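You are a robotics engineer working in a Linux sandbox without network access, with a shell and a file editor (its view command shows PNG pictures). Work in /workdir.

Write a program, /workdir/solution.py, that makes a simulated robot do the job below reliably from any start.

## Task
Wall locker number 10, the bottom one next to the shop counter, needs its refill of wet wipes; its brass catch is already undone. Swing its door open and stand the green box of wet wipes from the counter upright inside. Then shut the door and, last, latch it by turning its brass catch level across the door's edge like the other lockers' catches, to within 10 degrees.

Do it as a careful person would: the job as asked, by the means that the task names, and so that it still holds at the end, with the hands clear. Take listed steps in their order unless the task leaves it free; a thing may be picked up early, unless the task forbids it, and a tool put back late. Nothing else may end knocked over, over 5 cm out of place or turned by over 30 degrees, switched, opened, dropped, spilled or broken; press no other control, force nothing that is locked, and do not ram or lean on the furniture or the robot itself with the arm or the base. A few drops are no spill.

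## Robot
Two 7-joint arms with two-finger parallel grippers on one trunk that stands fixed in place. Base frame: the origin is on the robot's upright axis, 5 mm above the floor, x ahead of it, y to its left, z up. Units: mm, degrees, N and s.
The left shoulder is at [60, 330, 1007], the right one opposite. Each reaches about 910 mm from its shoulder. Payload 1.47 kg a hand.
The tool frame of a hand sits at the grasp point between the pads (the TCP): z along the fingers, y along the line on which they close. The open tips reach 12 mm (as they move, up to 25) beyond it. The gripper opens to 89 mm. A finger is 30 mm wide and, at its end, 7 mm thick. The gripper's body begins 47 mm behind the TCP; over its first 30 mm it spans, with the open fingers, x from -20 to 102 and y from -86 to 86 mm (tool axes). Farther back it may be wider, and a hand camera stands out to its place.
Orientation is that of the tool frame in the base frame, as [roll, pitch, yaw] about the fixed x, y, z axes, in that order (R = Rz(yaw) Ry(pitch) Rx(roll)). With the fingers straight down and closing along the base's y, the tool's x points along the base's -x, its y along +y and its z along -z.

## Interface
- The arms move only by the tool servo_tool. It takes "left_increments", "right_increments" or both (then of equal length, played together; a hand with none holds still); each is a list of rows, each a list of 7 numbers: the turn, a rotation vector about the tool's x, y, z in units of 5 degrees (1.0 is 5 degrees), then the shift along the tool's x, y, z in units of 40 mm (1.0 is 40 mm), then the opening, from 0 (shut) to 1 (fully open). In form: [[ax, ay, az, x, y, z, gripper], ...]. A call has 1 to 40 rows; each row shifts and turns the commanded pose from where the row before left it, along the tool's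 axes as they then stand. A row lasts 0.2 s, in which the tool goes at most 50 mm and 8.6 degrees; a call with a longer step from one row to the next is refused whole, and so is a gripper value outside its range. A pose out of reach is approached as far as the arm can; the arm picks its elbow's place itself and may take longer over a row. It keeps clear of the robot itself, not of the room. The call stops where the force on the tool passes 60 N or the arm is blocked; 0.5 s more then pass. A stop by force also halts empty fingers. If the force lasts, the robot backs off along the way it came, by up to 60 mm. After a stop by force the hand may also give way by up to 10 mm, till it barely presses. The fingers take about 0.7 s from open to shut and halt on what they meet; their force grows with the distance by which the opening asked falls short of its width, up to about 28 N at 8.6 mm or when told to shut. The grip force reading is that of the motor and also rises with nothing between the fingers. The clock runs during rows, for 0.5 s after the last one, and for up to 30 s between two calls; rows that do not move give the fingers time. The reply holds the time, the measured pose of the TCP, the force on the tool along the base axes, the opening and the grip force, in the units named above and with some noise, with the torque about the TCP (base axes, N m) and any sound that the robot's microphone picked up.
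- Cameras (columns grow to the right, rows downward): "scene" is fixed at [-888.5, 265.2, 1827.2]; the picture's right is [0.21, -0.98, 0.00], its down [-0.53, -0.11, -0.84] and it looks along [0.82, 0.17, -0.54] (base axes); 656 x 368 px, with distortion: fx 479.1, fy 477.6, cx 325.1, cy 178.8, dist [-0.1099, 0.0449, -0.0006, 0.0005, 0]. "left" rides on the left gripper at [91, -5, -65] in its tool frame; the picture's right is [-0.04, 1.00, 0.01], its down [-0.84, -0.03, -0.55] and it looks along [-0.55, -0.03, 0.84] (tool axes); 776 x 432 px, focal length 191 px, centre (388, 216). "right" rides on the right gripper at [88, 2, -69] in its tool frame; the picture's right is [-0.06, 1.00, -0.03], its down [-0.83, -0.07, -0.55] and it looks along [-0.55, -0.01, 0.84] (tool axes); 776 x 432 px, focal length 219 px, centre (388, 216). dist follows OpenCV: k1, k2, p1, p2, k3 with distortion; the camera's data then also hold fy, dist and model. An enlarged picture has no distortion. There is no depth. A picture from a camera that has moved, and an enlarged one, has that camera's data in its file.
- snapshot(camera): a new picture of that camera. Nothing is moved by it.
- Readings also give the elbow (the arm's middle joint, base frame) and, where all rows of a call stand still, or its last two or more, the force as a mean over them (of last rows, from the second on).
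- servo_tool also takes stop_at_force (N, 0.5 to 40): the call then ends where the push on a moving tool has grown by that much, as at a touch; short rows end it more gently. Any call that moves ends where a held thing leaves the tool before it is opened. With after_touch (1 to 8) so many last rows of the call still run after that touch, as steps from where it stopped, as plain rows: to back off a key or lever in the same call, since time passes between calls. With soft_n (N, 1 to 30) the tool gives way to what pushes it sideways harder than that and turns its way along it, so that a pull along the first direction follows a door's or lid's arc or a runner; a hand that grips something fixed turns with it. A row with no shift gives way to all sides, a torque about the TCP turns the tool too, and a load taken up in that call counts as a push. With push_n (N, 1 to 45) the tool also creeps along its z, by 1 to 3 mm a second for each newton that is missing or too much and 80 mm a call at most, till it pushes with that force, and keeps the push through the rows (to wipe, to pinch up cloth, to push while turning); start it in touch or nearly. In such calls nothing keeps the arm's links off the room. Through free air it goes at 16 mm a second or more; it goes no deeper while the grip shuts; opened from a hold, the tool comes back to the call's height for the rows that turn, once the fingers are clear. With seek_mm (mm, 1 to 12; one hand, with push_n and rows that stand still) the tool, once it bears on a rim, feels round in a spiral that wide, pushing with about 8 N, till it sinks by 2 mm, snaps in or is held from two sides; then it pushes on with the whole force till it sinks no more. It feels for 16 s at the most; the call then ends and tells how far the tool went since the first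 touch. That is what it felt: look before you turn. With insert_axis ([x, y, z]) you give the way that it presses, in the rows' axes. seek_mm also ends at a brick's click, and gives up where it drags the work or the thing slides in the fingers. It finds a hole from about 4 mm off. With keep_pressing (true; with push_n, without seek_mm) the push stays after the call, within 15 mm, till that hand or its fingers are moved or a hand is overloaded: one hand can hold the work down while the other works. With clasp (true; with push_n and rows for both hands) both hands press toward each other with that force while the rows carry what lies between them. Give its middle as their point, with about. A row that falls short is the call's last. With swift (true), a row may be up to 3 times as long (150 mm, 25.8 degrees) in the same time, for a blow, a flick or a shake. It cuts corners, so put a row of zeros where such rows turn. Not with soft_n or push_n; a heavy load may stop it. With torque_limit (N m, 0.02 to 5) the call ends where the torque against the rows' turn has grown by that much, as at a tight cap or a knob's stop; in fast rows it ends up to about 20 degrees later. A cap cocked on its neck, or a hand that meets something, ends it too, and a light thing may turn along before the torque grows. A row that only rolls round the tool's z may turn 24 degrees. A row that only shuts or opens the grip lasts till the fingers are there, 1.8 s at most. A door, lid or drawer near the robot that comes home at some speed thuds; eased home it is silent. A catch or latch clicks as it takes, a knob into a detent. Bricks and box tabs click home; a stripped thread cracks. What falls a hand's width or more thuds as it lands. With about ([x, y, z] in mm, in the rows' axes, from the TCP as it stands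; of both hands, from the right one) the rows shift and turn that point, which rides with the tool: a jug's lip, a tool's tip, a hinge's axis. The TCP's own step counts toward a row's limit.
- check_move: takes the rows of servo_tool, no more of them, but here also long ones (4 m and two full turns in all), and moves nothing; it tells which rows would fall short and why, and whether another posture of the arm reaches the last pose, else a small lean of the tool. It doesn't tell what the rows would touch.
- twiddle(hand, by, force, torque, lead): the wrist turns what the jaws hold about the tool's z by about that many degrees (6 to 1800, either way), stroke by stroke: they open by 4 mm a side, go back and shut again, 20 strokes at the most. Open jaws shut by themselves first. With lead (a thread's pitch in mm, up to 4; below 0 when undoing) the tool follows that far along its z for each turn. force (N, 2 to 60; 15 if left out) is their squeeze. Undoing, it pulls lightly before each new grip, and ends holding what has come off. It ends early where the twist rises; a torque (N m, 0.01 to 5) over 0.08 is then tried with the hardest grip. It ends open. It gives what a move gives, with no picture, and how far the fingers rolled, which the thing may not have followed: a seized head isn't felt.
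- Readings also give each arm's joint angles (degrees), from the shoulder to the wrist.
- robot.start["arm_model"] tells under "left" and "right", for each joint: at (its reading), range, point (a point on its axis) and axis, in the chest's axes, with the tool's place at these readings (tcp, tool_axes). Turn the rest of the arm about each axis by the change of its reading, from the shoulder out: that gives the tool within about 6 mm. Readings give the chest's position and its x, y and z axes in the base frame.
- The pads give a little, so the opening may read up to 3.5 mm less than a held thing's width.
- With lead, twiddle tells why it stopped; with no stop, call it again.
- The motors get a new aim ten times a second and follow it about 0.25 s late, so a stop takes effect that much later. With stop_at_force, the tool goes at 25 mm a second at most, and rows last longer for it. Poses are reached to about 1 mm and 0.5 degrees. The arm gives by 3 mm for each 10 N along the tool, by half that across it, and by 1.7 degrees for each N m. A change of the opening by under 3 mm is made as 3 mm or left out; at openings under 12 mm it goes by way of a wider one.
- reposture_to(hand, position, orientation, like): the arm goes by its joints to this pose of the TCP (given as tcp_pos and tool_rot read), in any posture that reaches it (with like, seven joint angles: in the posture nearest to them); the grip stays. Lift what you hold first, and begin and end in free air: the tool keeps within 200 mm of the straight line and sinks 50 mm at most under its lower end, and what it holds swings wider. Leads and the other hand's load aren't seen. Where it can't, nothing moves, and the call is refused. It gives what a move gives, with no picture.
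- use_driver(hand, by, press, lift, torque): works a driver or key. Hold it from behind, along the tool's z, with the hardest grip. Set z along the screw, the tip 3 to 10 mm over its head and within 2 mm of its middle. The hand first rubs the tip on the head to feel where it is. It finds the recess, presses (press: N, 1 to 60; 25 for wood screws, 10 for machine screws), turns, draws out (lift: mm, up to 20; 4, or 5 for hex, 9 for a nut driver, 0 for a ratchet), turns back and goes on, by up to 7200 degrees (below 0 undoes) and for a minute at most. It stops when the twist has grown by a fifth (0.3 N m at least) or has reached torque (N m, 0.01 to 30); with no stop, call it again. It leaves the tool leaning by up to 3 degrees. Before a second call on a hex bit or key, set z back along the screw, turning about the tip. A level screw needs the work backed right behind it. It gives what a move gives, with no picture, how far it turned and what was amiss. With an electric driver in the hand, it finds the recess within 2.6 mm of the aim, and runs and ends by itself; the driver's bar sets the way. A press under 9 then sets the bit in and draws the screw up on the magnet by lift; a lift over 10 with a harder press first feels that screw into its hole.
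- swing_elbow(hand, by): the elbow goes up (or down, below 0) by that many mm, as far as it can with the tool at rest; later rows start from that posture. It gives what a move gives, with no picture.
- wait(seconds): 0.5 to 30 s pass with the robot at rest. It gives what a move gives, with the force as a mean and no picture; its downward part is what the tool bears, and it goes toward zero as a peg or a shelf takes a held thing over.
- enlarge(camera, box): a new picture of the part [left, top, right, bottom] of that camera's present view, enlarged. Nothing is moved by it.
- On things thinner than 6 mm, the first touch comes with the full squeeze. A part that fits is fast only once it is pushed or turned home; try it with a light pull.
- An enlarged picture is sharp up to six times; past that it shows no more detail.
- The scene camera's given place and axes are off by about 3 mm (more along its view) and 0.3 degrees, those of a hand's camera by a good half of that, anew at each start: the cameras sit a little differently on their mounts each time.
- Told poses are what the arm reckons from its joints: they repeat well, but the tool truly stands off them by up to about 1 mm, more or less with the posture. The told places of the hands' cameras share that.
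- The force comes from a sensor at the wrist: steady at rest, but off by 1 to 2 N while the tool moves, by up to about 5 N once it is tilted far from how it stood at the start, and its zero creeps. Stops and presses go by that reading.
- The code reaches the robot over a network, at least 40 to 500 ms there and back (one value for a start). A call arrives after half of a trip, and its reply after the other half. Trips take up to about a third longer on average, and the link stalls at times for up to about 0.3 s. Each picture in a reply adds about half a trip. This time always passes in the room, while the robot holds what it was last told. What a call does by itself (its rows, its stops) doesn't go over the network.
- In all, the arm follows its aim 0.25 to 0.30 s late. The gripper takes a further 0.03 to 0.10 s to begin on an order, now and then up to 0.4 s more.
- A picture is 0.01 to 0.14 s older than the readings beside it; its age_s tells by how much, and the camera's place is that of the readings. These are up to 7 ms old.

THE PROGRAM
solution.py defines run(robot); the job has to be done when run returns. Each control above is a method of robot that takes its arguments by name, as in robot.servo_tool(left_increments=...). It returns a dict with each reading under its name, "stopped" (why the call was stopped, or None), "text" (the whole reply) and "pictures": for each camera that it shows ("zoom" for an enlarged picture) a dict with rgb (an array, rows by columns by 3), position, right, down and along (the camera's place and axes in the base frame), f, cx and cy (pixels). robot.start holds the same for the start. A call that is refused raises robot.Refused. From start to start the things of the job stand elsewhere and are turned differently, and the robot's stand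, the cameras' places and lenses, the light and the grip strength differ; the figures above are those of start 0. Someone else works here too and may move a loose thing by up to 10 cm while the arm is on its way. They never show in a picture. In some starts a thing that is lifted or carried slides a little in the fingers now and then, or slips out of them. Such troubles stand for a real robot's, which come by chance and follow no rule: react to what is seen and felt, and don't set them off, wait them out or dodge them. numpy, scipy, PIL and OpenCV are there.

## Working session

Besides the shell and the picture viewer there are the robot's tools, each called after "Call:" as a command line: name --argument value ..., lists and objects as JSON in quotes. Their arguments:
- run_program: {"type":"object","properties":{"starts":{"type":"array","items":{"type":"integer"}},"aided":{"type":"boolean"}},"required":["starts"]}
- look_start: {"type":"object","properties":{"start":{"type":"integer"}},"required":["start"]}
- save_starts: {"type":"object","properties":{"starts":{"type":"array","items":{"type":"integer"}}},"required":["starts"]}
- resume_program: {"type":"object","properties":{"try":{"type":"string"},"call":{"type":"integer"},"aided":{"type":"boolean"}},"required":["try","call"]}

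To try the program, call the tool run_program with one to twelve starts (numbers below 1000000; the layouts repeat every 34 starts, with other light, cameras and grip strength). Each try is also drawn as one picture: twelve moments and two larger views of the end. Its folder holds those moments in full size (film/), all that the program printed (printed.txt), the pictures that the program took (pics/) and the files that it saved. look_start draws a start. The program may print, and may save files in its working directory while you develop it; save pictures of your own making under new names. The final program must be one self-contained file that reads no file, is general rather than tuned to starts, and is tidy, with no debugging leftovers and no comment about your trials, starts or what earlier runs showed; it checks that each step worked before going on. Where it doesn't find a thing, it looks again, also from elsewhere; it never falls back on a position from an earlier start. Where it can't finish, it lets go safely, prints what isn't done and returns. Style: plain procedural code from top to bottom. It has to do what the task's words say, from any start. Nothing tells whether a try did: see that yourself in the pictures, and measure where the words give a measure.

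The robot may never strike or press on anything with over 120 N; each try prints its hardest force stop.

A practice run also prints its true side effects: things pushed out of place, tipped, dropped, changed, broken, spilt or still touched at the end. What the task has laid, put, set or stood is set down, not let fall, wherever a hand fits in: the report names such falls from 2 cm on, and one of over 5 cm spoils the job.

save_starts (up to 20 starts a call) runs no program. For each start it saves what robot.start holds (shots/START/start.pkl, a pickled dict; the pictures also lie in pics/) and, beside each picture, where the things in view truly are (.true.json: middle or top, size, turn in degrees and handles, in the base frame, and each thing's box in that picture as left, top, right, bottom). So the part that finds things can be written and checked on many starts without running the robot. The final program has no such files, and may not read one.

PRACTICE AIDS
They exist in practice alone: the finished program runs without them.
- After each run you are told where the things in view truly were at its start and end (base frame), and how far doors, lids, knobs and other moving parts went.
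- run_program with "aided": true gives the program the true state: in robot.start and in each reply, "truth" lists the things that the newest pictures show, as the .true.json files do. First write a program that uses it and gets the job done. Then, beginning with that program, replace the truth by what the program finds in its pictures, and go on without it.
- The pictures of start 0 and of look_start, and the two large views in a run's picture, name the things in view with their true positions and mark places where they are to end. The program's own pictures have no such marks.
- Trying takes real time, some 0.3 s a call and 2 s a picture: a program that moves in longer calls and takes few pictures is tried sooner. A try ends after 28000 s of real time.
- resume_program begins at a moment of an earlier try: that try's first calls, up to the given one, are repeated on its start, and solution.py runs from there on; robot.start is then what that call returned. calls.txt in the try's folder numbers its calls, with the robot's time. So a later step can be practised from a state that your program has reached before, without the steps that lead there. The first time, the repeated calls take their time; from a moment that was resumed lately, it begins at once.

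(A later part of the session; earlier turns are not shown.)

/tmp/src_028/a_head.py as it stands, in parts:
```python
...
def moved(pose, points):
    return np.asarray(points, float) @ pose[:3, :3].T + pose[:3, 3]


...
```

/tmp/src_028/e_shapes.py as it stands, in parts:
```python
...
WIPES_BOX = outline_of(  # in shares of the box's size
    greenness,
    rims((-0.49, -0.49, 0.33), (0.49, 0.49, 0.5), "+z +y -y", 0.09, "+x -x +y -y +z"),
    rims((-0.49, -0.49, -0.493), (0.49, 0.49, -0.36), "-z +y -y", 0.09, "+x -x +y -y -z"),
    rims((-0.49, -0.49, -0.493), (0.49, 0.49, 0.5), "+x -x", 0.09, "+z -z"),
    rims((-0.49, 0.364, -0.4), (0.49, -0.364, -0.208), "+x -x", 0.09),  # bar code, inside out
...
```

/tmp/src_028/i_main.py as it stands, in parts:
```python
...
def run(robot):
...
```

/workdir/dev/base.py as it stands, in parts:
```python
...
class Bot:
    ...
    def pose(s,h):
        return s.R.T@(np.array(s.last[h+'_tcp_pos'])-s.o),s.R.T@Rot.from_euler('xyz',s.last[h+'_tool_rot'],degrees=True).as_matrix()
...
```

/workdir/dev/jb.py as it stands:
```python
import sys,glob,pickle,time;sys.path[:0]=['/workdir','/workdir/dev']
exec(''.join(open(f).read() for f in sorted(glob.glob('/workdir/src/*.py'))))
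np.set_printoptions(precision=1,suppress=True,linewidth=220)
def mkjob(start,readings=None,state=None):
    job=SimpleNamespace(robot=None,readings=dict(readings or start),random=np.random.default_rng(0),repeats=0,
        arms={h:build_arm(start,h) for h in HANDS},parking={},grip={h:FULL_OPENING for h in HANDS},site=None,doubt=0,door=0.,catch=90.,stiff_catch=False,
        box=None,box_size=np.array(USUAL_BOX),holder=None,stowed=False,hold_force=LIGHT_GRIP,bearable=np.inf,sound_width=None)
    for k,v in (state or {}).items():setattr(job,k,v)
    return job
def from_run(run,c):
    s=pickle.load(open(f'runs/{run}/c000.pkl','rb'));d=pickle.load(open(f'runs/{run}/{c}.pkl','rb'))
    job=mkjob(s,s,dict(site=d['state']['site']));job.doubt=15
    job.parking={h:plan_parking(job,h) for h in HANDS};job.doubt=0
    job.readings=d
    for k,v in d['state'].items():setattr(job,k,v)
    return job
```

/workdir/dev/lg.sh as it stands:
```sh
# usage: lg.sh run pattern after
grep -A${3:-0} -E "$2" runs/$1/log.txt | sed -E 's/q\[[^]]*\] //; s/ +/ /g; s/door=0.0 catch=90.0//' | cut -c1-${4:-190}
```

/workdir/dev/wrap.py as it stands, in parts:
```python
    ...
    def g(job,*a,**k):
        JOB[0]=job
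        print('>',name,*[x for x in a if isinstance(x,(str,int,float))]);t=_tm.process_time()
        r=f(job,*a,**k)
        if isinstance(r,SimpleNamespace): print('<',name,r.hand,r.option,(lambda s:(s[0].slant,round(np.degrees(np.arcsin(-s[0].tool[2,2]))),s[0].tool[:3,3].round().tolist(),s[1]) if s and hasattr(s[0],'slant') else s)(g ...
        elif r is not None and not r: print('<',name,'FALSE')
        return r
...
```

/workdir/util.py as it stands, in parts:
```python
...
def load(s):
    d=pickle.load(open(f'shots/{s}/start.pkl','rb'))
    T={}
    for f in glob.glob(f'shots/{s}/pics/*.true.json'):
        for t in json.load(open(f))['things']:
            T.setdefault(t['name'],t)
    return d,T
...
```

```bash
cd /workdir && export OMP_NUM_THREADS=1 OPENBLAS_NUM_THREADS=1 && python dev/st.py 030 | cut -c1-420; sed -n '/pick_up_box/,/hand_over/p' runs/030_start232/log.txt | grep -v -E 'repos|FINGERS|travel|can_follow|snapshot' | sed 's/door=0.0 catch=90.0//; s/  */ /g' | cut -c1-170
```

```text
030_start204 open6 shut11 turn16 grip11 w74.0..73.6 | #11 pick box sh0.64 [-2.3 -6.4 0.7] yaw -0.1 size [1.1 0.9] tilt 0/0 | #147 shut site sc120 [0.8, 1.1, -0.5, -0.05]
030_start210 trav4 pick4 open8 shut14 turn13 grip17 w68.0..65.6 | #12 pick box sh0.54 [-4.6 7.6 0.5] yaw 0.6 size [ 0.6 -0.1] tilt 0/0 | #20 pick box sh0.42 [-0. 1.1 0.6] yaw 0.3 size [ 0.6 -0.2] tilt 0/0 | #22 pick box sh0.46 [-0.4 1.1 0.9] yaw 0.2 size [ 0.8 -0.3] tilt 0/0 | #78 open catch sh0.47 [3.3] | #153 shut catch sh0.46 [3.6]
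030_start224 trav5 pick5 hand4 open9 stow5 shut13 turn20 grip17 w67.0..64.8 | #8 pick box sh0.62 [5.4 1.3 0.6] yaw 0.3 size [ 1.3 -0.1] tilt 0/0
030_start229 trav8 pick7 open9 hand9 stow9 shut10 turn12 grip22 w68.8..67.6 | #10 pick box sh0.85 [3.1 9.8 0.8] yaw -0.4 size [0.7 0.7] tilt 0/0 | #17 pick box sh0.66 [2.8 8.6 0.6] yaw -0.6 size [0.7 1.3] tilt 0/0 | #105 refused | #132 shut site sc112 [0.4, 0.4, -0.7, 0.22]
030_start232 trav6 pick4 open10 hand3 stow5 turn6 grip21 w73.8..71.0 | #9 pick box sh0.39 [-4.9 5.5 1.3] yaw -0.5 size [0.2 0.9] tilt 0/0 | #14 pick box sh0.36 [-4.9 5.6 1.4] yaw -0.2 size [0.3 0.9] tilt 0/0 | #40 open the held thing left the tool | #44 pick box sh0.45 [ -0.3 -9.3 -10.4] yaw 2.5 size [-4.8 -2.9] tilt 0/10 | #47 pick box sh0.41 [ 5.5 -11.5 -10.3] yaw 1.2 size [-4.8 -2.9] tilt 0/10 | #49 pick box sh0.4
030_start234 pick4 open9 shut16 turn8 grip10 w66.8..64.8 | 
size bias [ 0.63333333 -0.2       ] [0.33499585 0.48648398]
> pick_up_box
> spot_box scene
 #9 enlarge {'camera': 'scene', 'box': [256, 230, 392, 367]}
 = WIPES_BOX sh 0.39 sc 53 [ 2.6 9. 0.1 -52. 0.2 8.4] ERR [-4.9 5.5 1.3] yaw -0.5 size [0.2 0.9] tilt 0/0
< spot_box FALSE
> spot_box scene
 #14 enlarge {'camera': 'scene', 'box': [255, 230, 392, 367]}
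 = WIPES_BOX sh 0.36 sc 44 [ 2.5 9. 0.1 -51.7 0.3 8.5] ERR [-4.9 5.6 1.4] yaw -0.2 size [0.3 0.9] tilt 0/0
< spot_box FALSE
> line_up a place to look from 89.0
< line_up left 62 5
> spot_box left
 #18 enlarge {'camera': 'left', 'box': [234, 60, 482, 308]}
 = WIPES_BOX sh 0.86 sc 115 [-12.6 -8.4 0.1 -52. 0.3 6.2] ERR [-2.2 -1.1 1.4] yaw -0.5 size [ 0.4 -0.6] tilt 0/0
> line_up the box 89.0
< line_up left 208 (0, 66, [-2.0, 0.0, 34.0], False) 17
> approach_box left
> sight_box left
 = WIPES_BOX sh 0.89 sc 83 [ 0.1 2.1 -0.6 0.2 -0.6 0.6] ERR [-0.4 0.1 0.4] yaw -0.3 size [-0.3 -0.2] tilt 0/0
 #22 servo l t34 n2 p[-147.9 245.3 -8.8] F[-0.2 0.5 0.3] T[-7 -2 -1] w88.9/0.0 
> sight_box left
 = WIPES_BOX sh 0.90 sc 90 [ 0.1 0.1 -0.7 -0. -0.4 -0.5] ERR [-0.3 0.1 0. ] yaw -0.3 size [-0.8 -0.6] tilt 0/0
 #24 servo l t39 n4 p[-133.8 230.5 -62.2] F[-0.7 0.6 0.1] T[-9 -9 1] w88.9/0.0 
> grip_squarely left 0
 #25 servo l t40 n2 p[-133.7 230.4 -62. ] F[-0.7 0.7 0.1] T[-9 -9 1] w86.1/0.0 
 #26 servo l t41 n2 p[-133.7 230.4 -62. ] F[-0.8 0.8 0.1] T[-11 -10 2] w82.9/0.2 
 #27 servo l t43 n2 p[-133.7 230.4 -62. ] F[-0.7 0.6 0.1] T[-9 -9 2] w80.1/0.0 
 #28 servo l t44 n2 p[-133.8 230.3 -62. ] F[-1.2 0.2 -0.1] T[-11 -9 0] w77.3/0.5 
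 #29 servo l t45 n2 p[-133.9 230.2 -61.7] F[0. 1.2 0. ] T[-17 -3 0] w73.8/8.2 
 #30 servo l t46 n2 p[-134.1 230.2 -61.7] F[-1.5 0.3 0.4] T[-10 -6 -2] w73.5/10.4 
 #31 servo l t48 n1 p[-134.1 229.3 -57.6] F[-0.2 0.7 -3. ] T[-8 -1 -1] w73.5/9.8 
 #32 servo l t49 n2 p[-134. 229.4 -57.1] F[-0.3 0.7 -3.1] T[-7 -4 -1] w73.5/10.2 
 #33 servo l t50 n2 p[-133.8 229.3 -57.2] F[-0.3 0.7 -3.1] T[-8 -3 0] w73.1/12.8 
 #34 servo l t51 n3 p[-135.5 229.6 -35.9] F[-0. 0.4 -3.1] T[-3 0 -1] w73.1/12.6 
 #35 servo l t53 n5 p[-134.6 229.5 7.9] F[-0.3 1.2 -3.6] T[-16 -6 -3] w73.1/13.2 
 #36 servo l t54 n2 p[-134.7 229.3 7.7] F[-0.3 0.9 -3.6] T[-15 -5 -3] w73.1/13.1 
 #37 servo l t56 n2 p[-134.6 229.3 7.7] F[-0.2 1.2 -3.5] T[-17 -3 -3] w73.1/13.2 
 #38 servo l t57 n2 p[-134.4 229.1 8.5] F[-0.3 1.2 -3.4] T[-16 -4 -2] w73.1/16.1 
> swing_door 84.0
> line_up the door's knob 50.0
 #39 servo r t59 n2 p[-143.9 -413. 264.4] F[ 0.2 -0.1 -0.1] T[1 3 0] w50.0/0.1 
 #41 servo l t62 n2 p[-234.6 209.1 172.9] F[-0.3 0.9 0. ] T[-12 -3 -4] w65.1/0.1 
 #42 servo l t63 n2 p[-234.5 209.2 172.9] F[-0.4 1. 0. ] T[-12 -5 -3] w61.9/0.1 
Trying again: the box slipped out of the hand
> pick_up_box
> spot_box scene
 #44 enlarge {'camera': 'scene', 'box': [274, 224, 409, 359]}
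 = WIPES_BOX sh 0.45 sc 41 [ 10.2 -4.9 -0.1 -44.9 -3.3 -2.2] ERR [ -0.3 -9.3 -10.4] yaw 2.5 size [-4.8 -2.9] tilt 0/10
> line_up the box 89.0
 #45 servo l t66 n2 p[-234.5 209.2 172.9] F[-0.5 0.9 0. ] T[-12 -5 -2] w88.9/0.0 
< line_up left 208 (0, 66, [0.0, 0.0, 32.0], False) 8
> approach_box left
> sight_box left
 = WIPES_BOX sh 0.41 sc 26 [ 5.6 2.6 -0.1 -1.3 -0. -0.1] ERR [ 5.5 -11.5 -10.3] yaw 1.2 size [-4.8 -2.9] tilt 0/10
 #48 servo l t70 n2 p[-189.8 220.7 -11.8] F[-0. 1.1 -0.1] T[-17 -4 -4] w88.9/0.0 
> sight_box left
 = WIPES_BOX sh 0.42 sc 29 [-20.7 10.2 -0.1 -4.4 -0. -0.1] ERR [ -1.3 10.6 -10.3] yaw -3.1 size [-4.8 -3. ] tilt 0/10
 #50 servo l t72 n2 p[-202.6 227.8 5.6] F[-0.2 0.2 0.1] T[-4 -1 0] w88.9/0.1 
< approach_box FALSE
> pick_up_box
> spot_box scene
 #52 enlarge {'camera': 'scene', 'box': [265, 217, 397, 350]}
 = WIPES_BOX sh 0.29 sc 15 [-14. 28.9 0.1 -45.7 1. 7.4] ERR [ 1.9 -5.9 -9.7] yaw 1.7 size [-3.7 2.4] tilt 0/10
< spot_box FALSE
> spot_box scene
 #56 enlarge {'camera': 'scene', 'box': [275, 225, 409, 359]}
 = WIPES_BOX sh 0.44 sc 39 [ 11.1 -4.1 -0. -45. -0.3 0.6] ERR [ -0.3 -9.5 -10.5] yaw 2.5 size [-5.2 -2.6] tilt 0/10
> line_up the box 89.0
< line_up left 246 (0, 82, [-1.0, 0.0, 27.0], False) 14
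> approach_box left
> sight_box left
 = WIPES_BOX sh 0.29 sc 18 [-46.3 0.5 -1.3 0.4 -0.8 -0. ] ERR [-32.7 23.8 -12.2] yaw 2.8 size [-6.1 -2.6] tilt 0/10
< sight_box FALSE
 #62 servo l t89 n1 p[-177.3 202.3 1.8] F[0. 0.3 0.1] T[-7 -2 0] w88.9/0.0 
< approach_box FALSE
> pick_up_box
> spot_box scene
 #64 enlarge {'camera': 'scene', 'box': [280, 229, 416, 365]}
 = WIPES_BOX sh 0.30 sc 17 [ 29. -17.8 0.1 -44.8 0.7 8.4] ERR [ 2.6 -7.1 -10. ] yaw 2.7 size [-4.4 3.5] tilt 0/10
< spot_box FALSE
> spot_box scene
 #70 enlarge {'camera': 'scene', 'box': [275, 225, 409, 359]}
 = WIPES_BOX sh 0.45 sc 40 [ 10.9 -3.6 -0. -45. -0. 0. ] ERR [ -0.3 -9.5 -10.5] yaw 2.5 size [-5.2 -2.5] tilt 0/10
> line_up the box 89.0
< line_up left 244 (0, 82, [1.0, 0.0, 27.0], False) 17
> approach_box left
> sight_box left
 = WIPES_BOX sh 0.24 sc 10 [ 8.6 0.7 -0.3 1. -0.2 -0. ] ERR [ 6.2 -15.1 -10.9] yaw 3.5 size [-5.4 -2.6] tilt 0/10
< sight_box FALSE
 #79 servo l t116 n1 p[-188.2 214. 1.7] F[-0.6 0.9 0.2] T[-16 -11 -1] w88.9/0.0 
< approach_box FALSE
> pick_up_box
> spot_box scene
 #81 enlarge {'camera': 'scene', 'box': [284, 234, 422, 368]}
 = WIPES_BOX sh 0.31 sc 19 [ 39.8 -33.9 0. -46.2 0. 5.3] ERR [ 3. -6.3 -10.4] yaw 1.3 size [-5.2 1.3] tilt 0/10
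< spot_box FALSE
> spot_box scene
 #90 enlarge {'camera': 'scene', 'box': [275, 225, 409, 359]}
 = WIPES_BOX sh 0.46 sc 42 [ 10.9 -3.6 0. -45. 0.3 -0.1] ERR [ -0.4 -9.2 -10.3] yaw 2.4 size [-4.9 -2.6] tilt 0/10
> line_up the box 89.0
< line_up left 184 (0, 66, [-32.0, 0.0, 34.0], False) 15
> approach_box left
> sight_box left
 = WIPES_BOX sh 0.64 sc 55 [ 0.1 5.3 5.1 -1.6 3.4 1.2] ERR [ 3.4 -5.5 -3.3] yaw 0.8 size [-1. -1.7] tilt 0/10
 #94 servo l t137 n1 p[-215.1 251.2 -3.3] F[-0.5 0.8 0.6] T[-10 -5 -1] w88.9/0.0 
> sight_box left
 = WIPES_BOX sh 0.62 sc 55 [-0.9 0. 2.7 0.1 1.5 1.4] ERR [ 2.8 -4.9 -4.8] yaw 0.9 size [ 0.8 -0.7] tilt 0/10
 #96 servo l t141 n4 p[-201.6 235.8 -56.8] F[-0.1 1.4 1.8] T[-6 1 -3] w88.9/0.1 
> grip_squarely left 0
 #97 servo l t143 n2 p[-200.9 235.8 -57.2] F[-0.9 1.7 2. ] T[-7 -6 1] w86.1/0.4 
 #98 servo l t144 n2 p[-201.2 235.1 -57.3] F[-0.3 0.8 0.5] T[-10 -3 -3] w83.3/0.1 
 #99 servo l t145 n2 p[-201.4 235. -57.4] F[-0.1 0.9 0.2] T[-13 -2 -3] w80.1/0.1 
 #100 servo l t146 n2 p[-201.3 235.2 -57.3] F[0.3 1.8 0.4] T[-17 -1 -5] w77.3/0.2 
 #101 servo l t148 n2 p[-201.3 234.9 -56.9] F[-1.4 -0. 1.8] T[-14 -7 -8] w73.8/8.9 
 #102 servo l t149 n2 p[-200.9 235.2 -56.8] F[-1.1 -0.4 2.9] T[-11 -13 -11] w73.5/12.6 
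 #103 servo l t150 n2 p[-200.9 235.2 -56.8] F[-1. -0.3 2.9] T[ -9 -12 -10] w73.5/12.3 
 #104 servo l t152 n2 p[-200.9 235.2 -56.8] F[-1. -0.4 3. ] T[ -7 -11 -9] w73.5/12.8 
 #105 servo l t153 n2 p[-201.1 235.3 -56.8] F[-0.5 0.3 3.3] T[-30 0 -13] w73.1/15.9 
 #106 servo l t154 n1 p[-201.4 236.3 -55. ] F[-0.6 0.8 -2.9] T[-5 -4 0] w73.1/15.5 
 #107 servo l t155 n2 p[-201. 236.2 -53.7] F[-0.5 0.6 -3. ] T[-3 -1 0] w73.1/15.7 
 #108 servo l t156 n2 p[-201. 236.2 -53.7] F[-0.7 0.7 -2.9] T[-3 -3 1] w73.1/15.5 
 #109 servo l t158 n2 p[-201.1 236. -53.8] F[-0. 1.1 -3.3] T[-10 4 -6] w72.8/16.3 
 #110 servo l t160 n2 p[-200.9 235.7 -54. ] F[ 0.1 1.1 -3.2] T[-9 6 -6] w72.4/16.3 
 #111 servo l t161 n2 p[-200.9 235.7 -54. ] F[ 0.2 1.2 -3.2] T[-9 6 -6] w72.4/16.3 
 #112 servo l t162 n2 p[-201. 235.6 -54.1] F[ 0. 0.9 -3.3] T[-7 5 -4] w72.1/20.6 
 #113 servo l t164 n3 p[-201.4 236.4 -31.5] F[-0.2 1.2 -3. ] T[-7 4 -4] w72.1/20.8 
 #114 servo l t166 n5 p[-201.2 235.7 12.1] F[-0.3 1.1 -3.1] T[-9 1 -4] w72.1/21.1 
> swing_door 84.0
> line_up the door's knob 50.0
< line_up right 234 (270, 0, 70) 85
 = ALL_DOORS sh 0.63 sc 333 [ 1.1 -0.3 -2.2 0.3] ERR [ 0.9 0.1 -1.1] 0.13
 = SHUT_DOOR sh 0.91 sc 107 [ 0.1 -0.2 -0.2 -0.1] ERR 0.1
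 #125 enlarge {'camera': 'right', 'box': [385, 191, 520, 326]}
 = BRASS_CATCH sh 0.46 sc 43 [ 0.2 -1. 1.7 91.5] ERR 1.5
 #126 servo r t187 n5 p[ -36.1 -228.1 49.1] F[-2.5 -2.4 -1.1] T[ 3 -17 35] w50.0/0.0 
 #127 servo r t188 n2 p[ -36. -228.2 49.7] F[-2.4 -3. 1.4] T[ 13 -27 37] w22.0/27.7 
 #128 servo r t196 n35 p[-241.6 -42.8 49.9] F[-4.5 -2.3 3.8] T[ -9 -14 27] w22.0/27.8 door=73.9 catch=90.0
 #129 servo r t199 n11 p[-246.3 0.1 49.9] F[-7.7 -2.1 5.5] T[-13 -36 24] w21.7/27.2 door=84.6 catch=90.0
 #130 servo r t201 n2 p[-246.3 0.2 49.9] F[-2. -1.7 -1.2] T[ -2 -18 30] w50.0/0.0 door=84.6 catch=90.0
 #131 servo r t203 n5 p[-291.9 11.8 47.2] F[-1.7 -1.3 -1.7] T[ -3 -25 26] w50.0/0.1 door=84.6 catch=90.0
 = OTHER_DOORS sh 0.31 sc 77 [ 1.7 -0.3 0.2 0. ] ERR [ 2.6 -0.2 -0.9] 0.13
 = SHUT_DOOR sh 0.21 sc 3 [-0.1 -0.4 -0. -5.7] ERR -78.9
 = SWUNG_DOOR sh 0.74 sc 103 [ 1.2 -0.5 -0.4 -84.7] ERR 0.1
> stow_box
> sight_box left
 = WIPES_BOX sh 0.82 sc 75 [-8.5 0.1 8.8 0.2 -2.3 -0. -0.2] ERR [-0.9 -0.2 -1.6] yaw -0.2 size [ 0.8 -2.4] tilt 26/26
> hand_over
```

View /workdir/runs/030_start232/film.png

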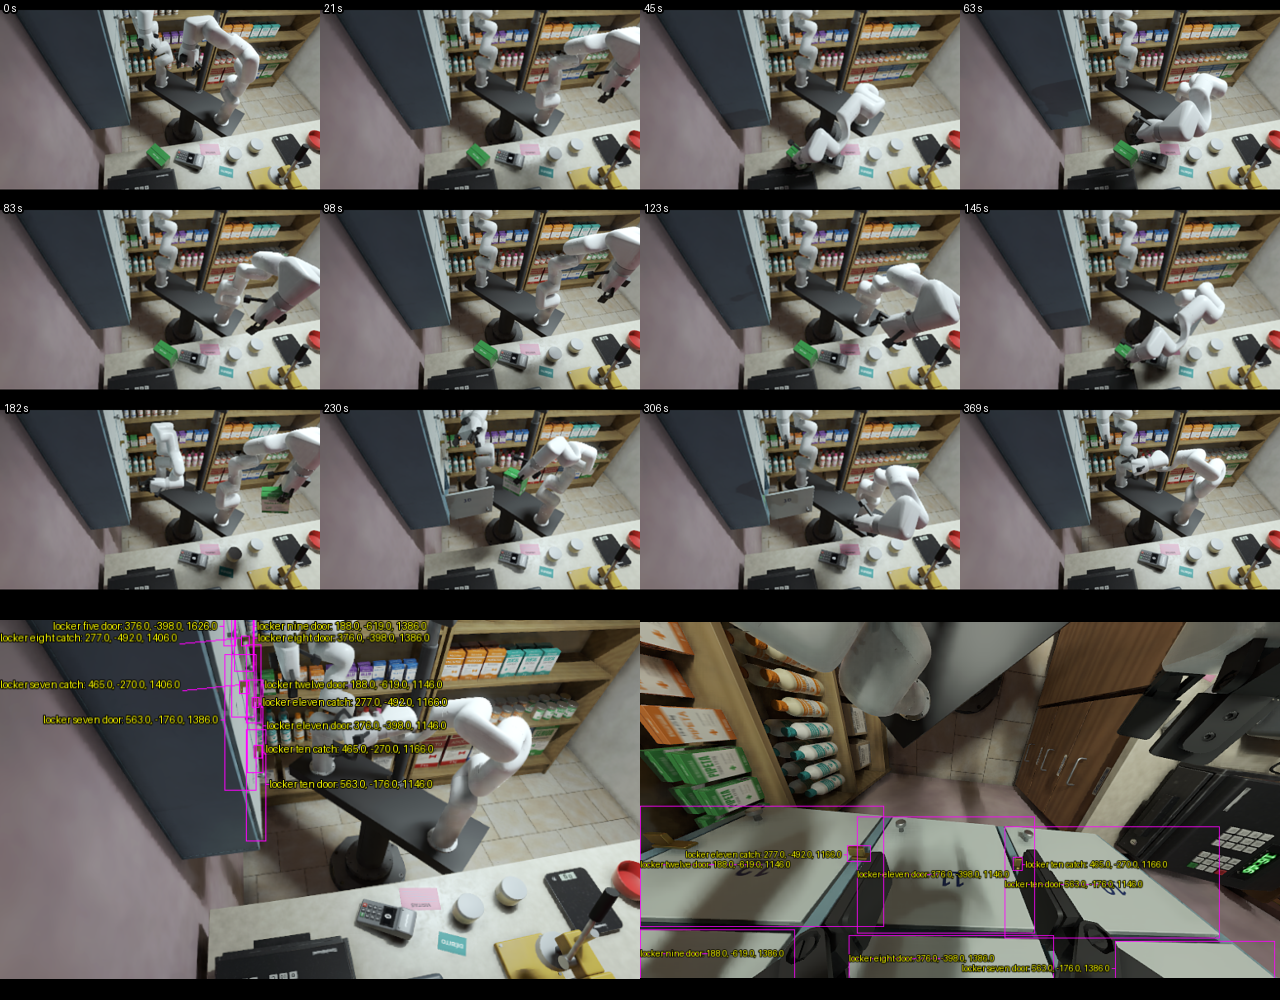

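```bash
cd /workdir && grep -B2 -A1 'left the tool' runs/*/log.txt | sed 's/door=0.0 catch=90.0//; s/q\[[^]]*\]//; s/  */ /g' | cut -c6-210; grep -i -E 'slipped|approach_box FALSE' runs/01*/log.txt | sort | uniq -c; sed -n '/pick_up_box/,/grip_squarely/p' runs/030_start229/log.txt | grep -v -E 'FINGERS|travel|can_follow|snapshot' | sed 's/door=0.0 catch=90.0//; s/  */ /g' | cut -c1-170
```

```text
013_start0/log.txt- #23 servo l t41 n2 p[-147.9 195.1 -40.6] F[0. 1.3 0.4] T[-4 1 -1] w75.6/0.6 
013_start0/log.txt- #24 servo l t42 n2 p[-147.6 195.4 -41.1] F[0.1 0.2 0.1] T[-3 1 1] w78.5/0.1 
013_start0/log.txt: #25 servo l t44 n2 p[-147.7 195.6 -40.1] F[-0.5 -0.2 -0.3] T[ 6 -8 -4] w73.9/2.7 stopped in row 2 (left hand): the held thing left the tool; the commanded pose is now the measured one s
013_start0/log.txt- #26 servo l t45 n2 p[-147.7 195.6 -40. ] F[-0.4 0. -0.3] T[ 0 -6 0] w76.9/0.0 

013_start0/log.txt- #47 servo l t79 n2 p[-147.7 195.8 -37.2] F[-0. 0.3 0.3] T[-8 0 0] w73.6/3.3 
013_start0/log.txt- #SQ 76.1:76.6/0.0 75.2:75.6/0.0 74.2:74.9/0.1 73.5:73.9/1.4 72.5:73.3/3.6 71.9:73.6/3.3
013_start0/log.txt: #49 servo l t82 n3 p[-148.1 195.3 -6.9] F[-0.2 0.2 0. ] T[-3 -4 0] w71.9/0.1 stopped in row 3 (left hand): the held thing left the tool; the commanded pose is now the measured one stopp
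013_start0/log.txt- #51 snapshot {'camera': 'left'}

013_start4/log.txt- #26 servo l t46 n2 p[-186.9 219.8 -64.4] F[-0.1 -0.4 -1.1] T[ 0 -13 3] w69.4/0.0 
013_start4/log.txt- #27 servo l t47 n2 p[-186.9 219.8 -64.4] F[-0.1 -0.4 -1.1] T[ -1 -13 2] w72.5/0.0 
013_start4/log.txt: #28 servo l t48 n2 p[-187.2 219.9 -64.9] F[ 0.1 -0.2 -1.1] T[ -3 -11 1] w66.7/0.2 stopped in row 2 (left hand): the held thing left the tool; the commanded pose is now the measured one 
013_start4/log.txt- #29 servo l t50 n2 p[-187.2 219.9 -64.6] F[ 0. -0.3 -1.2] T[ -2 -12 2] w71.0/0.1 

013_start4/log.txt- #53 servo l t98 n9 p[-187.5 220.8 -64.5] F[-0.3 -0.6 -0.2] T[ 4 -3 6] w65.5/5.5 stopped in row 9 (left hand): the force on the tool changed by as much as was asked; the commanded pose n
013_start4/log.txt- #54 servo l t100 n2 p[-187.5 220.8 -64.5] F[-0.2 -0.8 -0.6] T[ 5 -11 6] w70.6/0.0 
013_start4/log.txt: #55 servo l t102 n2 p[-187.7 221.3 -65.1] F[-0.4 -0.4 -1. ] T[ 3 -11 5] w64.7/0.1 stopped in row 2 (left hand): the held thing left the tool; the commanded pose is now the measured one 
013_start4/log.txt-4 64.7 0.1 

013_start42/log.txt- #28 servo r t45 n2 p[-146.3 225.3 -57.2] F[-0.3 0.4 0.7] T[-8 0 -8] w71.6/5.9 
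013_start42/log.txt- #SQ 69.4:71.6/5.9
013_start42/log.txt: #30 servo r t47 n3 p[-146. 225.1 -27.2] F[-0.2 0.3 -0.2] T[ 0 -8 -5] w68.8/0.8 stopped in row 3 (right hand): the held thing left the tool; the commanded pose is now the measured one s
013_start42/log.txt- #32 snapshot {'camera': 'right'}

013_start5/log.txt- #12 servo r t18 n2 p[-120.1 169.3 -73.7] F[-0.1 0.4 -0.4] T[ 3 0 -1] w82.9/0.1 
013_start5/log.txt- #13 servo r t19 n2 p[-120.5 169.3 -73.6] F[-0.6 0.3 -0.2] T[4 4 2] w79.9/0.4 
013_start5/log.txt: #14 servo r t21 n2 p[-120.1 169.1 -73.4] F[ 0.4 -0.2 -1. ] T[ 4 16 9] w77.5/3.2 stopped in row 2 (right hand): the held thing left the tool; the commanded pose is now the measured one s
013_start5/log.txt- #15 servo r t22 n2 p[-120. 169.2 -73.2] F[ 0.3 0.2 -0.3] T[4 4 5] w80.5/0.0 
013_start5/log.txt- #16 servo r t24 n2 p[-120.5 169. -73.4] F[ 0.1 0.3 -0.6] T[ 3 15 10] w77.2/7.3 
013_start5/log.txt- #SQ 85.6:86.1/0.0 82.9:82.9/0.1 79.7:79.9/0.4 76.7:77.5/3.2 74.3:77.2/7.3
013_start5/log.txt: #18 servo r t27 n3 p[-119.2 168.8 -43.8] F[ 0. -0.7 -1.7] T[ 0 16 5] w74.8/2.2 stopped in row 3 (right hand): the held thing left the tool; the commanded pose is now the measured one st
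013_start5/log.txt- #20 snapshot {'camera': 'right'}

013_start5/log.txt- #30 servo r t48 n2 p[-119.4 168.6 -56.8] F[ 0.3 0. -0.3] T[11 5 2] w75.6/4.7 
013_start5/log.txt- #SQ 78.5:78.8/0.0 76.6:76.7/0.4 74.5:75.9/2.7 73.7:75.6/4.7
013_start5/log.txt: #32 servo r t51 n3 p[-119.5 169. -28.4] F[ 0.1 -0.1 -3.8] T[ 1 4 -3] w74.5/2.3 stopped in row 3 (right hand): the held thing left the tool; the commanded pose is now the measured one st
013_start5/log.txt- #34 snapshot {'camera': 'right'}

013_start8/log.txt- #54 servo r t77 n2 p[-100.5 185.8 -68.6] F[-1.5 0.7 0.4] T[ -4 -13 4] w68.2/5.5 
013_start8/log.txt- #SQ 67.2:68.2/3.7 66.0:68.2/5.5
013_start8/log.txt: #56 servo r t80 n3 p[-99.7 184.8 -39.1] F[-1.2 -0.1 -0.9] T[-4 -6 2] w66.7/1.9 stopped in row 3 (right hand): the held thing left the tool; the commanded pose is now the measured one st
013_start8/log.txt- #58 snapshot {'camera': 'right'}

015_start0/log.txt- #10 servo l t14 n2 p[-148.7 193.8 -55.7] F[0.1 0.1 0.1] T[-1 2 1] w79.9/0.1 
015_start0/log.txt- #11 servo l t15 n2 p[-148.7 193.8 -55.7] F[-0.1 0.1 0.1] T[-2 -1 0] w76.9/0.1 
015_start0/log.txt: #12 servo l t16 n2 p[-148.7 194. -55.6] F[-0.1 0.2 0.2] T[-3 -1 0] w74.2/0.5 stopped in row 2 (left hand): the held thing left the tool; the commanded pose is now the measured one stopp
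015_start0/log.txt- #13 servo l t18 n2 p[-148.7 194. -55.4] F[-0. -0.4 0.4] T[27 2 1] w72.9/7.0 

015_start5/log.txt- #14 servo r t20 n2 p[-123.2 174.7 -74.4] F[-0. 0.3 -0.4] T[7 3 1] w76.7/0.2 
015_start5/log.txt- #15 servo r t21 n2 p[-123.2 174.5 -74.3] F[-0.3 -0.4 -0.4] T[10 2 -2] w72.9/24.0 
015_start5/log.txt: #16 servo r t22 n1 p[-122.7 175. -70.5] F[-0.4 -0.3 -2.2] T[11 -1 7] w74.0/1.1 stopped in row 1 (right hand): the held thing left the tool; the commanded pose is now the measured one st
015_start5/log.txt- #17 servo r t23 n2 p[-122.3 175.1 -70.1] F[ 0.3 0. -0.4] T[ 3 4 12] w73.7/6.8 

015_start6/log.txt- #17 servo r t24 n2 p[-15.9 210.8 -70.4] F[ 0.2 -0.2 0.1] T[ 3 -1 0] w70.8/0.1 
015_start6/log.txt- #18 servo r t25 n2 p[-15.8 210.8 -69.6] F[ 0.1 -0.4 0.5] T[4 3 0] w65.2/20.9 
015_start6/log.txt: #19 servo r t26 n1 p[-15.9 211. -65.5] F[0.3 0.2 0. ] T[-3 2 0] w69.6/1.2 stopped in row 1 (right hand): the held thing left the tool; the commanded pose is now the measured one stopped
015_start6/log.txt- #20 servo r t27 n2 p[-15.9 211.1 -65.2] F[ 0. 0. -0.1] T[0 1 0] w66.7/0.0 

015_start8/log.txt- #13 servo r t16 n2 p[-153.4 224.8 -60.4] F[-0.9 0.3 0.4] T[ 1 -10 -6] w76.0/3.1 
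015_start8/log.txt- #14 servo r t18 n2 p[-153.4 224.4 -60.3] F[-0.6 -0.8 0.4] T[-3 -9 -8] w74.1/2.9 
015_start8/log.txt: #15 servo r t18 n2 p[-153.3 225.3 -60. ] F[-0.2 0.5 1.5] T[ -3 -15 -13] w72.2/2.7 stopped in row 2 (right hand): the held thing left the tool; the commanded pose is now the measured one
015_start8/log.txt- #16 servo r t20 n2 p[-153.3 225. -60.1] F[-0.7 -0.6 -0.4] T[ -4 -14 -10] w69.8/3.7 

018_start0/log.txt- #178 servo l t260 n2 p[-340.5 -515.4 179.9] F[ 0.9 2.9 -0.6] T[-6 0 13] w78.5/11.8 door=84.0 catch=90.0
018_start0/log.txt- #179 servo l t261 n2 p[-340.4 -515.4 179.8] F[ 1. 3.1 -0.6] T[-12 21 0] w78.5/14.9 door=84.0 catch=90.0
018_start0/log.txt: #180 servo r t262 n2 p[-389.1 -571.6 199.8] F[0.1 0.2 0. ] T[ 4 -6 -2] w88.8/0.1 door=84.0 catch=90.0 the held thing left the tool
018_start0/log.txt- #181 servo l t263 n2 p[-341.2 -516.2 180.1] F[-0.2 0.1 -0.6] T[-8 7 2] w69.3/0.0 door=84.0 catch=90.0 heard: thud

018_start6/log.txt- #16 servo r t22 n2 p[-16.1 211.4 -70. ] F[0. 0. 0.1] T[ 0 -1 1] w73.9/0.2 
018_start6/log.txt- #17 servo r t23 n2 p[-16. 211.4 -70. ] F[ 0.2 -0.1 0. ] T[ 1 -1 0] w70.8/0.1 
018_start6/log.txt: #18 servo r t25 n2 p[-16.1 211.4 -70. ] F[ 0. 0. -0.1] T[ 1 -1 1] w67.6/0.0 the held thing left the tool
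018_start6/log.txt- #19 servo r t26 n2 p[-16.1 211.5 -69.9] F[0.1 0.1 0.4] T[ 1 -6 -2] w66.4/5.1 

020_start106/log.txt- #22 servo l t38 n2 p[-175.2 216.4 -61.9] F[-0. 0.8 -1.1] T[-11 -10 -7] w70.7/0.0 
020_start106/log.txt- #23 servo l t40 n2 p[-175.4 216.8 -60.5] F[-0.4 0.6 2.4] T[-21 19 -6] w64.8/19.1 
020_start106/log.txt: #24 servo l t41 n1 p[-175.7 216.4 -59. ] F[ 0.2 0.5 -1.4] T[-8 -9 -5] w67.7/0.0 the held thing left the tool
020_start106/log.txt- #25 servo l t42 n2 p[-175.7 216.6 -59. ] F[ 0.3 0.8 -1. ] T[ -6 -10 -2] w66.1/3.3 

020_start106/log.txt- #60 servo r t103 n2 p[-359.9 -200.7 73.3] F[ 4.4 -1. 1.5] T[-1 17 28] w78.5/7.3 
020_start106/log.txt- #61 servo r t105 n2 p[-360. -200.7 73.4] F[ 5.2 -1.2 1.6] T[-2 25 27] w78.5/10.9 
020_start106/log.txt: #62 servo l t107 n2 p[-392.4 -168.2 94.3] F[-0.3 0.4 -0.8] T[-9 -8 0] w88.4/0.0 the held thing left the tool
020_start106/log.txt- #63 servo r t108 n2 p[-362.3 -200.7 72.7] F[ 1.1 1. -0.4] T[-4 13 19] w70.0/0.1 heard: thud

030_start232/log.txt- #39 servo r t59 n2 p[-143.9 -413. 264.4] F[ 0.2 -0.1 -0.1] T[1 3 0] w50.0/0.1 
030_start232/log.txt-> travel left
030_start232/log.txt: #40 repos l t60 dev 9 p[-239.4 212.4 177.3] F[-2.6 1.8 4.7] T[12 4 -3] w67.9/0.4 the held thing left the tool
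030_start232/log.txt- #41 servo l t62 n2 p[-234.6 209.1 172.9] F[-0.3 0.9 0. ] T[-12 -3 -4] w65.1/0.1 
      1 runs/011_start4/log.txt:< approach_box FALSE
      1 runs/012_start3/log.txt:< approach_box FALSE
      1 runs/013_start11/log.txt:< approach_box FALSE
      1 runs/013_start8/log.txt:< approach_box FALSE
      6 runs/015_start0/log.txt:< approach_box FALSE
     24 runs/015_start12/log.txt:< approach_box FALSE
      4 runs/018_start0/log.txt:< approach_box FALSE
      1 runs/018_start0/log.txt:the box slipped out of the hand
> pick_up_box
> spot_box scene
 #10 enlarge {'camera': 'scene', 'box': [316, 252, 461, 368]}
 = WIPES_BOX sh 0.85 sc 77 [ 7. 4.8 0.2 87.9 7.3 -0.4] ERR [3.1 9.8 0.8] yaw -0.4 size [0.7 0.7] tilt 0/0
> line_up the box 89.0
 #11 repos l t22 dev 3 p[-418.3 167.9 370.6] F[-0.2 0.1 0. ] T[-1 -1 -1] w88.8/0.1 
 #12 repos l t23 dev 1 p[-344.7 252.1 200. ] F[-0.5 0.2 0.2] T[-2 -6 -2] w88.8/0.1 
 #13 repos l t25 dev 1 p[-263. 223.6 20.7] F[-0.2 0.1 0.2] T[-3 -3 -1] w88.8/0.0 
< line_up left 188 (0, 66, [-39.0, 0.0, 41.0], False) 7
> approach_box left
> sight_box left
 = WIPES_BOX sh 0.72 sc 85 [66. 20.8 0.1 1.9 -0. 0.3] ERR [ 1.4 -0.2 0.7] yaw 0.5 size [0.7 0.9] tilt 0/0
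 #15 servo l t28 n1 p[-263.2 223.9 20.9] F[-0.2 0.2 0.2] T[-3 -4 -1] w88.8/0.0 
< approach_box FALSE
> pick_up_box
> spot_box scene
 #17 enlarge {'camera': 'scene', 'box': [330, 271, 481, 368]}
 = WIPES_BOX sh 0.66 sc 59 [10.3 15.6 0. 88.7 -0. 0.6] ERR [2.8 8.6 0.6] yaw -0.6 size [0.7 1.3] tilt 0/0
> line_up the box 89.0
 #18 repos l t33 dev 0 p[-278.5 281.2 21.8] F[-0.1 0.1 0.1] T[-1 -2 0] w88.8/0.1 
< line_up left 156 (0, 52, [-38.0, 0.0, 41.0], False) 26
> approach_box left
> sight_box left
 = WIPES_BOX sh 0.78 sc 111 [-8.4 1. -0.4 0.5 -0. -0.7] ERR [1.5 0.3 0.2] yaw -0.1 size [0.7 0.8] tilt 0/0
 #20 servo l t36 n2 p[-279.1 287.6 -3.3] F[-0.1 0.2 0.3] T[-4 -3 -1] w88.8/0.0 
> sight_box left
 = WIPES_BOX sh 0.78 sc 107 [ 0.2 0.4 -0.6 0.5 -0.3 0. ] ERR [ 1.2 0.5 -0.3] yaw 0.4 size [0.3 0.8] tilt 0/0
 #22 servo l t40 n4 p[-279.3 319.4 -52. ] F[-0.1 0.1 -0.2] T[ 1 -2 0] w88.8/0.1 
> grip_squarely left 0
```

```bash
cd /workdir && export OMP_NUM_THREADS=1 OPENBLAS_NUM_THREADS=1 && cat dev/x7.py; python dev/x7.py 030_start210/c020r 030_start210/c022r 030_start232/c009z 027_start180/c012z 030_start232/c044z 030_start232/c047l
```

```text
from w0 import *
ims=[]
for n in sys.argv[1:]:
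    S,h,p,d=item(n);B=tr(d,'wipes');P=shift(*B['centre'])@turn('z',B['yaw'])@np.diag([*B['size'],1]);m=d['state']['mounts'].get(h)
    print(n,m and np.array([m.x,m.y,m.z,100*m.share]),B['size'],'foot',B['foot_top_z'][0]-S[2,3],moved(np.linalg.inv(S),B['centre']),'site dz',(d['state']['site']-S)[2,3].round(1))
    ims.append(draw(p,WIPES_BOX,P,2,1.5 if h!='zoom' else .9,r=200))
tile(ims,3,'pics/r.png')
030_start210/c020r [-0.7 -0.   2.8 73. ] [117.0, 69.0, 117.0] foot -156.0 [-15.7 211.4 -98. ] site dz -0.2
030_start210/c022r [-0.7 -0.   2.8 73. ] [117.0, 69.0, 117.0] foot -156.0 [-15.7 211.4 -98. ] site dz -0.2
030_start232/c009z None [120.0, 75.0, 120.0] foot -156.0 [-133.   227.6  -96. ] site dz 1.1
027_start180/c012z None [112.0, 66.0, 112.0] foot -156.0 [-163.8  199.3 -100. ] site dz -0.4
030_start232/c044z None [120.0, 75.0, 120.0] foot -156.0 [-182.1  217.4  -87. ] site dz 1.1
030_start232/c047l [-2.7  1.8  4.1 54.2] [120.0, 75.0, 120.0] foot -156.0 [-182.1  217.4  -87. ] site dz 1.1
```

View /workdir/pics/r.png

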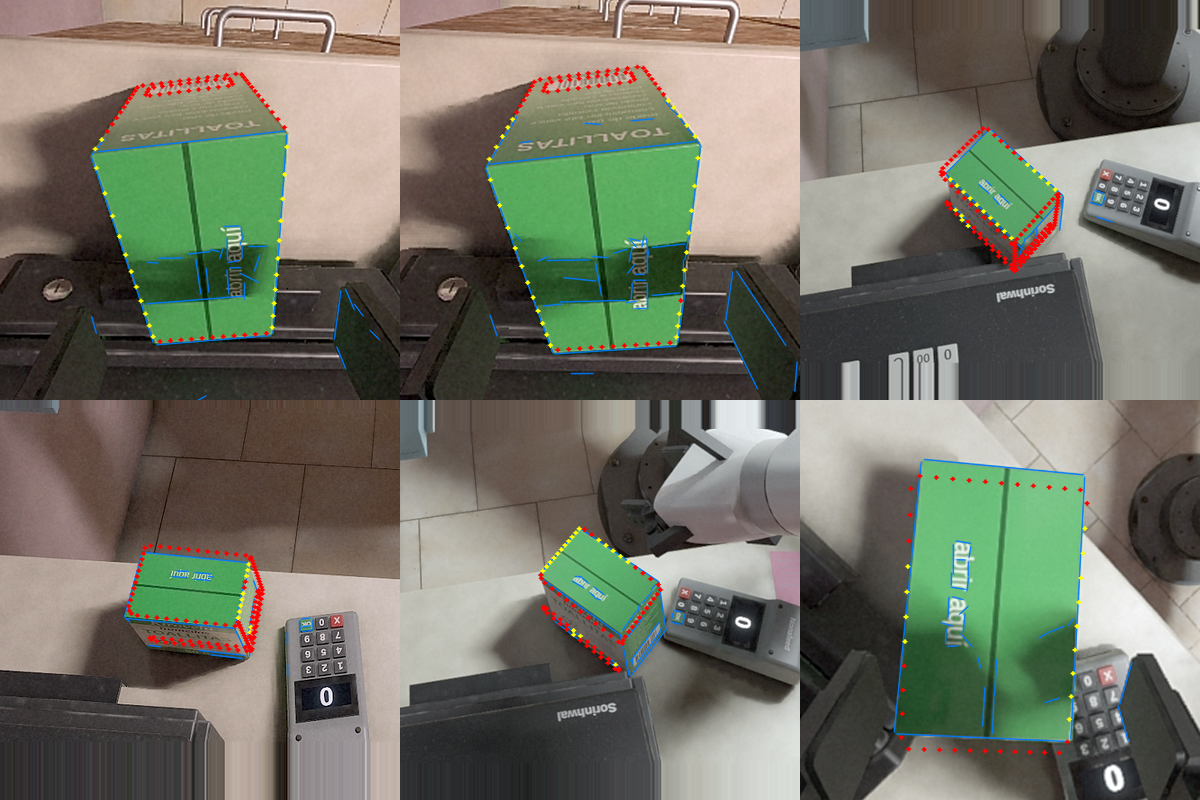

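```bash
cd /workdir && export OMP_NUM_THREADS=1 OPENBLAS_NUM_THREADS=1 && cat > dev/rp.py <<'EOF'
# replays the logged box sightings through the present src
exec(open('dev/jb.py').read())
import re,copy
class Replay:
    def __init__(s,run,n):s.run,s.n=run,n
    def snapshot(s,**k):
        s.n+=1;return pickle.load(open(f'{s.run}/c{s.n-1:03d}.pkl','rb'))
    enlarge=snapshot
def cases(pat='0[23]*'):
    out=[]
    for f in sorted(glob.glob(f'runs/{pat}/log.txt')):
        if f<'runs/023':continue
        for m in re.finditer(r'> (sight_box|spot_box) (\w+)\n  #(\d+) snap',open(f).read()):out.append((f[:-8],m[1],m[2],int(m[3])))
    return out
_fit=fit;LAST=[]
def fit(p,o,*a,**k):
    f=_fit(p,o,*a,**k)
    if o is WIPES_BOX:LAST.append(f)
    return f
def check_mount(*a):pass
def play(run,fn,cam,n):
    d=pickle.load(open(f'{run}/c{n:03d}.pkl','rb'));job=SimpleNamespace(robot=Replay(run,n),readings=d,fallen=False,**d['state']);LAST.clear()
    ok=globals()[fn](job,cam);B=[t for t in job.readings['truth'] if 'wipes' in t['name']]
    if not LAST or not B:return None
    B=B[0];f=LAST[-1];sz=np.linalg.norm(f.pose[:3,:3],axis=0);R=f.pose[:3,:3]/sz
    kind='spot' if fn=='spot_box' else 'held' if job.holder else 'counter' if moved(np.linalg.inv(job.site),B['centre'])[1]>0 else 'locker'
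    return SimpleNamespace(name=f'{run[5:]}/c{n:03d}{cam[0]}',kind=kind+('T' if kind!='held' and B['tilt']>3 else ''),ok=ok,share=f.share,score=f.score,err=np.linalg.norm(f.pose[:3,3]-B['centre']),
        yaw=abs((np.degrees(np.arctan2(R[1,0],R[0,0]))-B['yaw']+90)%180-90)*(B['tilt']<12),tilt=abs(np.degrees(np.arccos(min(1,R[2,2])))-B['tilt']),dl=sz[0]-B['size'][0],dt=sz[1]-B['size'][1])
def summary(rs):
    for k in sorted({r.kind for r in rs}):
        q=[r for r in rs if r.kind==k];g=lambda a:np.array([getattr(r,a) for r in q])
        print(f"  {k:8} n{len(q)} ok{g('ok').sum()} share",np.percentile(100*g('share'),[0,10,50]).round(),'err',np.percentile(g('err'),[50,90,100]),f"yaw {g('yaw').max():.1f} tilt {g('tilt').max():.1f} dl {g('dl').mean():.1f}+-{g('dl').std():.1f} dt {g('dt').mean():.1f}+-{g('dt').std():.1f}",min(q,key=lambda r:r.share).name,max(q,key=lambda r:r.err).name,flush=True)
def allplay(cs):return [r for r in (play(*c) for c in cs) if r]
EOF
cat > dev/y3.py <<'EOF'
exec(open('dev/rp.py').read())
cl=lambda s:cv2.morphologyEx(s,cv2.MORPH_CLOSE,np.ones((5,5)))
V=dict(old=greenness,
 off=lambda r,g,b:cl(40+500*(g-np.maximum(r,b))/(g+60)),
 mix=lambda r,g,b:cl(500*(g-np.maximum(.7*r+.3*b,b))/(g+60)),
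 avg=lambda r,g,b:cl(500*(g-np.maximum(.5*r+.5*b,b))/(g+60)))
cs=cases();cs=[c for i,c in enumerate(cs) if c[1]!='spot_box']
for n in sys.argv[1:]:
    t=time.time();WIPES_BOX.shade=V[n];print(n);summary(allplay(cs));print(time.time()-t)
EOF
python dev/y3.py old off mix avg
```

```text
old
  counter  n55 ok55 share [42. 69. 83.] err [1.4 2.4 3.4] yaw 2.0 tilt 0.0 dl 0.7+-0.7 dt 0.1+-0.6 030_start210/c020r 023_start118/c014r
  counterT n6 ok4 share [24. 27. 41.] err [15.6 30.9 42.1] yaw 3.5 tilt 10.0 dl -3.6+-2.6 dt -2.2+-0.8 030_start232/c078l 030_start232/c061l
  held     n235 ok235 share [56. 75. 88.] err [1.3 2.3 3.6] yaw 1.6 tilt 1.5 dl 0.7+-0.8 dt -1.1+-1.4 030_start210/c039r 023_start115/c117l
  locker   n27 ok27 share [68. 69. 79.] err [2.6 5.6 8.7] yaw 2.9 tilt 0.0 dl 0.1+-0.7 dt -0.4+-1.2 024_start124/c126l 023_start104/c127l
118.85078358650208
off
  counter  n55 ok55 share [62. 74. 84.] err [1.3 2.2 3.3] yaw 0.9 tilt 0.0 dl 0.7+-0.7 dt 0.1+-0.5 027_start213/c017r 023_start118/c014r
  counterT n6 ok4 share [25. 26. 42.] err [15.7 30.9 42. ] yaw 3.4 tilt 10.0 dl -3.5+-2.6 dt -2.2+-0.8 030_start232/c078l 030_start232/c061l
  held     n235 ok235 share [63. 76. 88.] err [1.3 2.2 3.6] yaw 1.6 tilt 1.3 dl 0.7+-0.8 dt -1.1+-1.4 024_start124/c090l 023_start115/c117l
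  locker   n27 ok27 share [68. 69. 79.] err [2.9 5.7 9. ] yaw 2.9 tilt 0.0 dl 0.0+-0.7 dt -0.3+-1.2 024_start124/c126l 023_start104/c127l
123.72400259971619
mix
  counter  n55 ok55 share [61. 74. 85.] err [1.3 2.3 3.3] yaw 1.0 tilt 0.0 dl 0.7+-0.7 dt 0.1+-0.5 027_start213/c017r 023_start118/c016r
  counterT n6 ok4 share [24. 26. 41.] err [15.7 31.2 42.4] yaw 3.5 tilt 10.0 dl -3.6+-2.6 dt -2.2+-0.8 030_start232/c078l 030_start232/c061l
  held     n235 ok235 share [65. 78. 88.] err [1.2 2.3 3.6] yaw 1.6 tilt 1.6 dl 0.7+-0.8 dt -1.1+-1.4 024_start124/c090l 023_start115/c117l
  locker   n27 ok27 share [67. 69. 79.] err [2.5 5.6 8.7] yaw 2.7 tilt 0.0 dl 0.1+-0.7 dt -0.4+-1.2 024_start124/c126l 023_start104/c127l
122.77147006988525
avg
  counter  n55 ok55 share [61. 75. 84.] err [1.3 2.2 3.4] yaw 1.0 tilt 0.0 dl 0.7+-0.7 dt 0.1+-0.5 027_start213/c017r 023_start118/c014r
  counterT n6 ok4 share [23. 25. 41.] err [13.7 30.5 42.4] yaw 3.5 tilt 10.0 dl -3.4+-2.5 dt -1.9+-0.8 030_start232/c078l 030_start232/c061l
  held     n235 ok235 share [66. 77. 88.] err [1.3 2.4 3.7] yaw 1.6 tilt 1.5 dl 0.7+-0.8 dt -1.1+-1.4 023_start104/c045r 023_start115/c117l
  locker   n27 ok27 share [67. 70. 79.] err [2.6 5.6 8.7] yaw 2.6 tilt 0.0 dl 0.1+-0.7 dt -0.4+-1.2 024_start124/c126l 023_start104/c127l
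120.85321140289307
```

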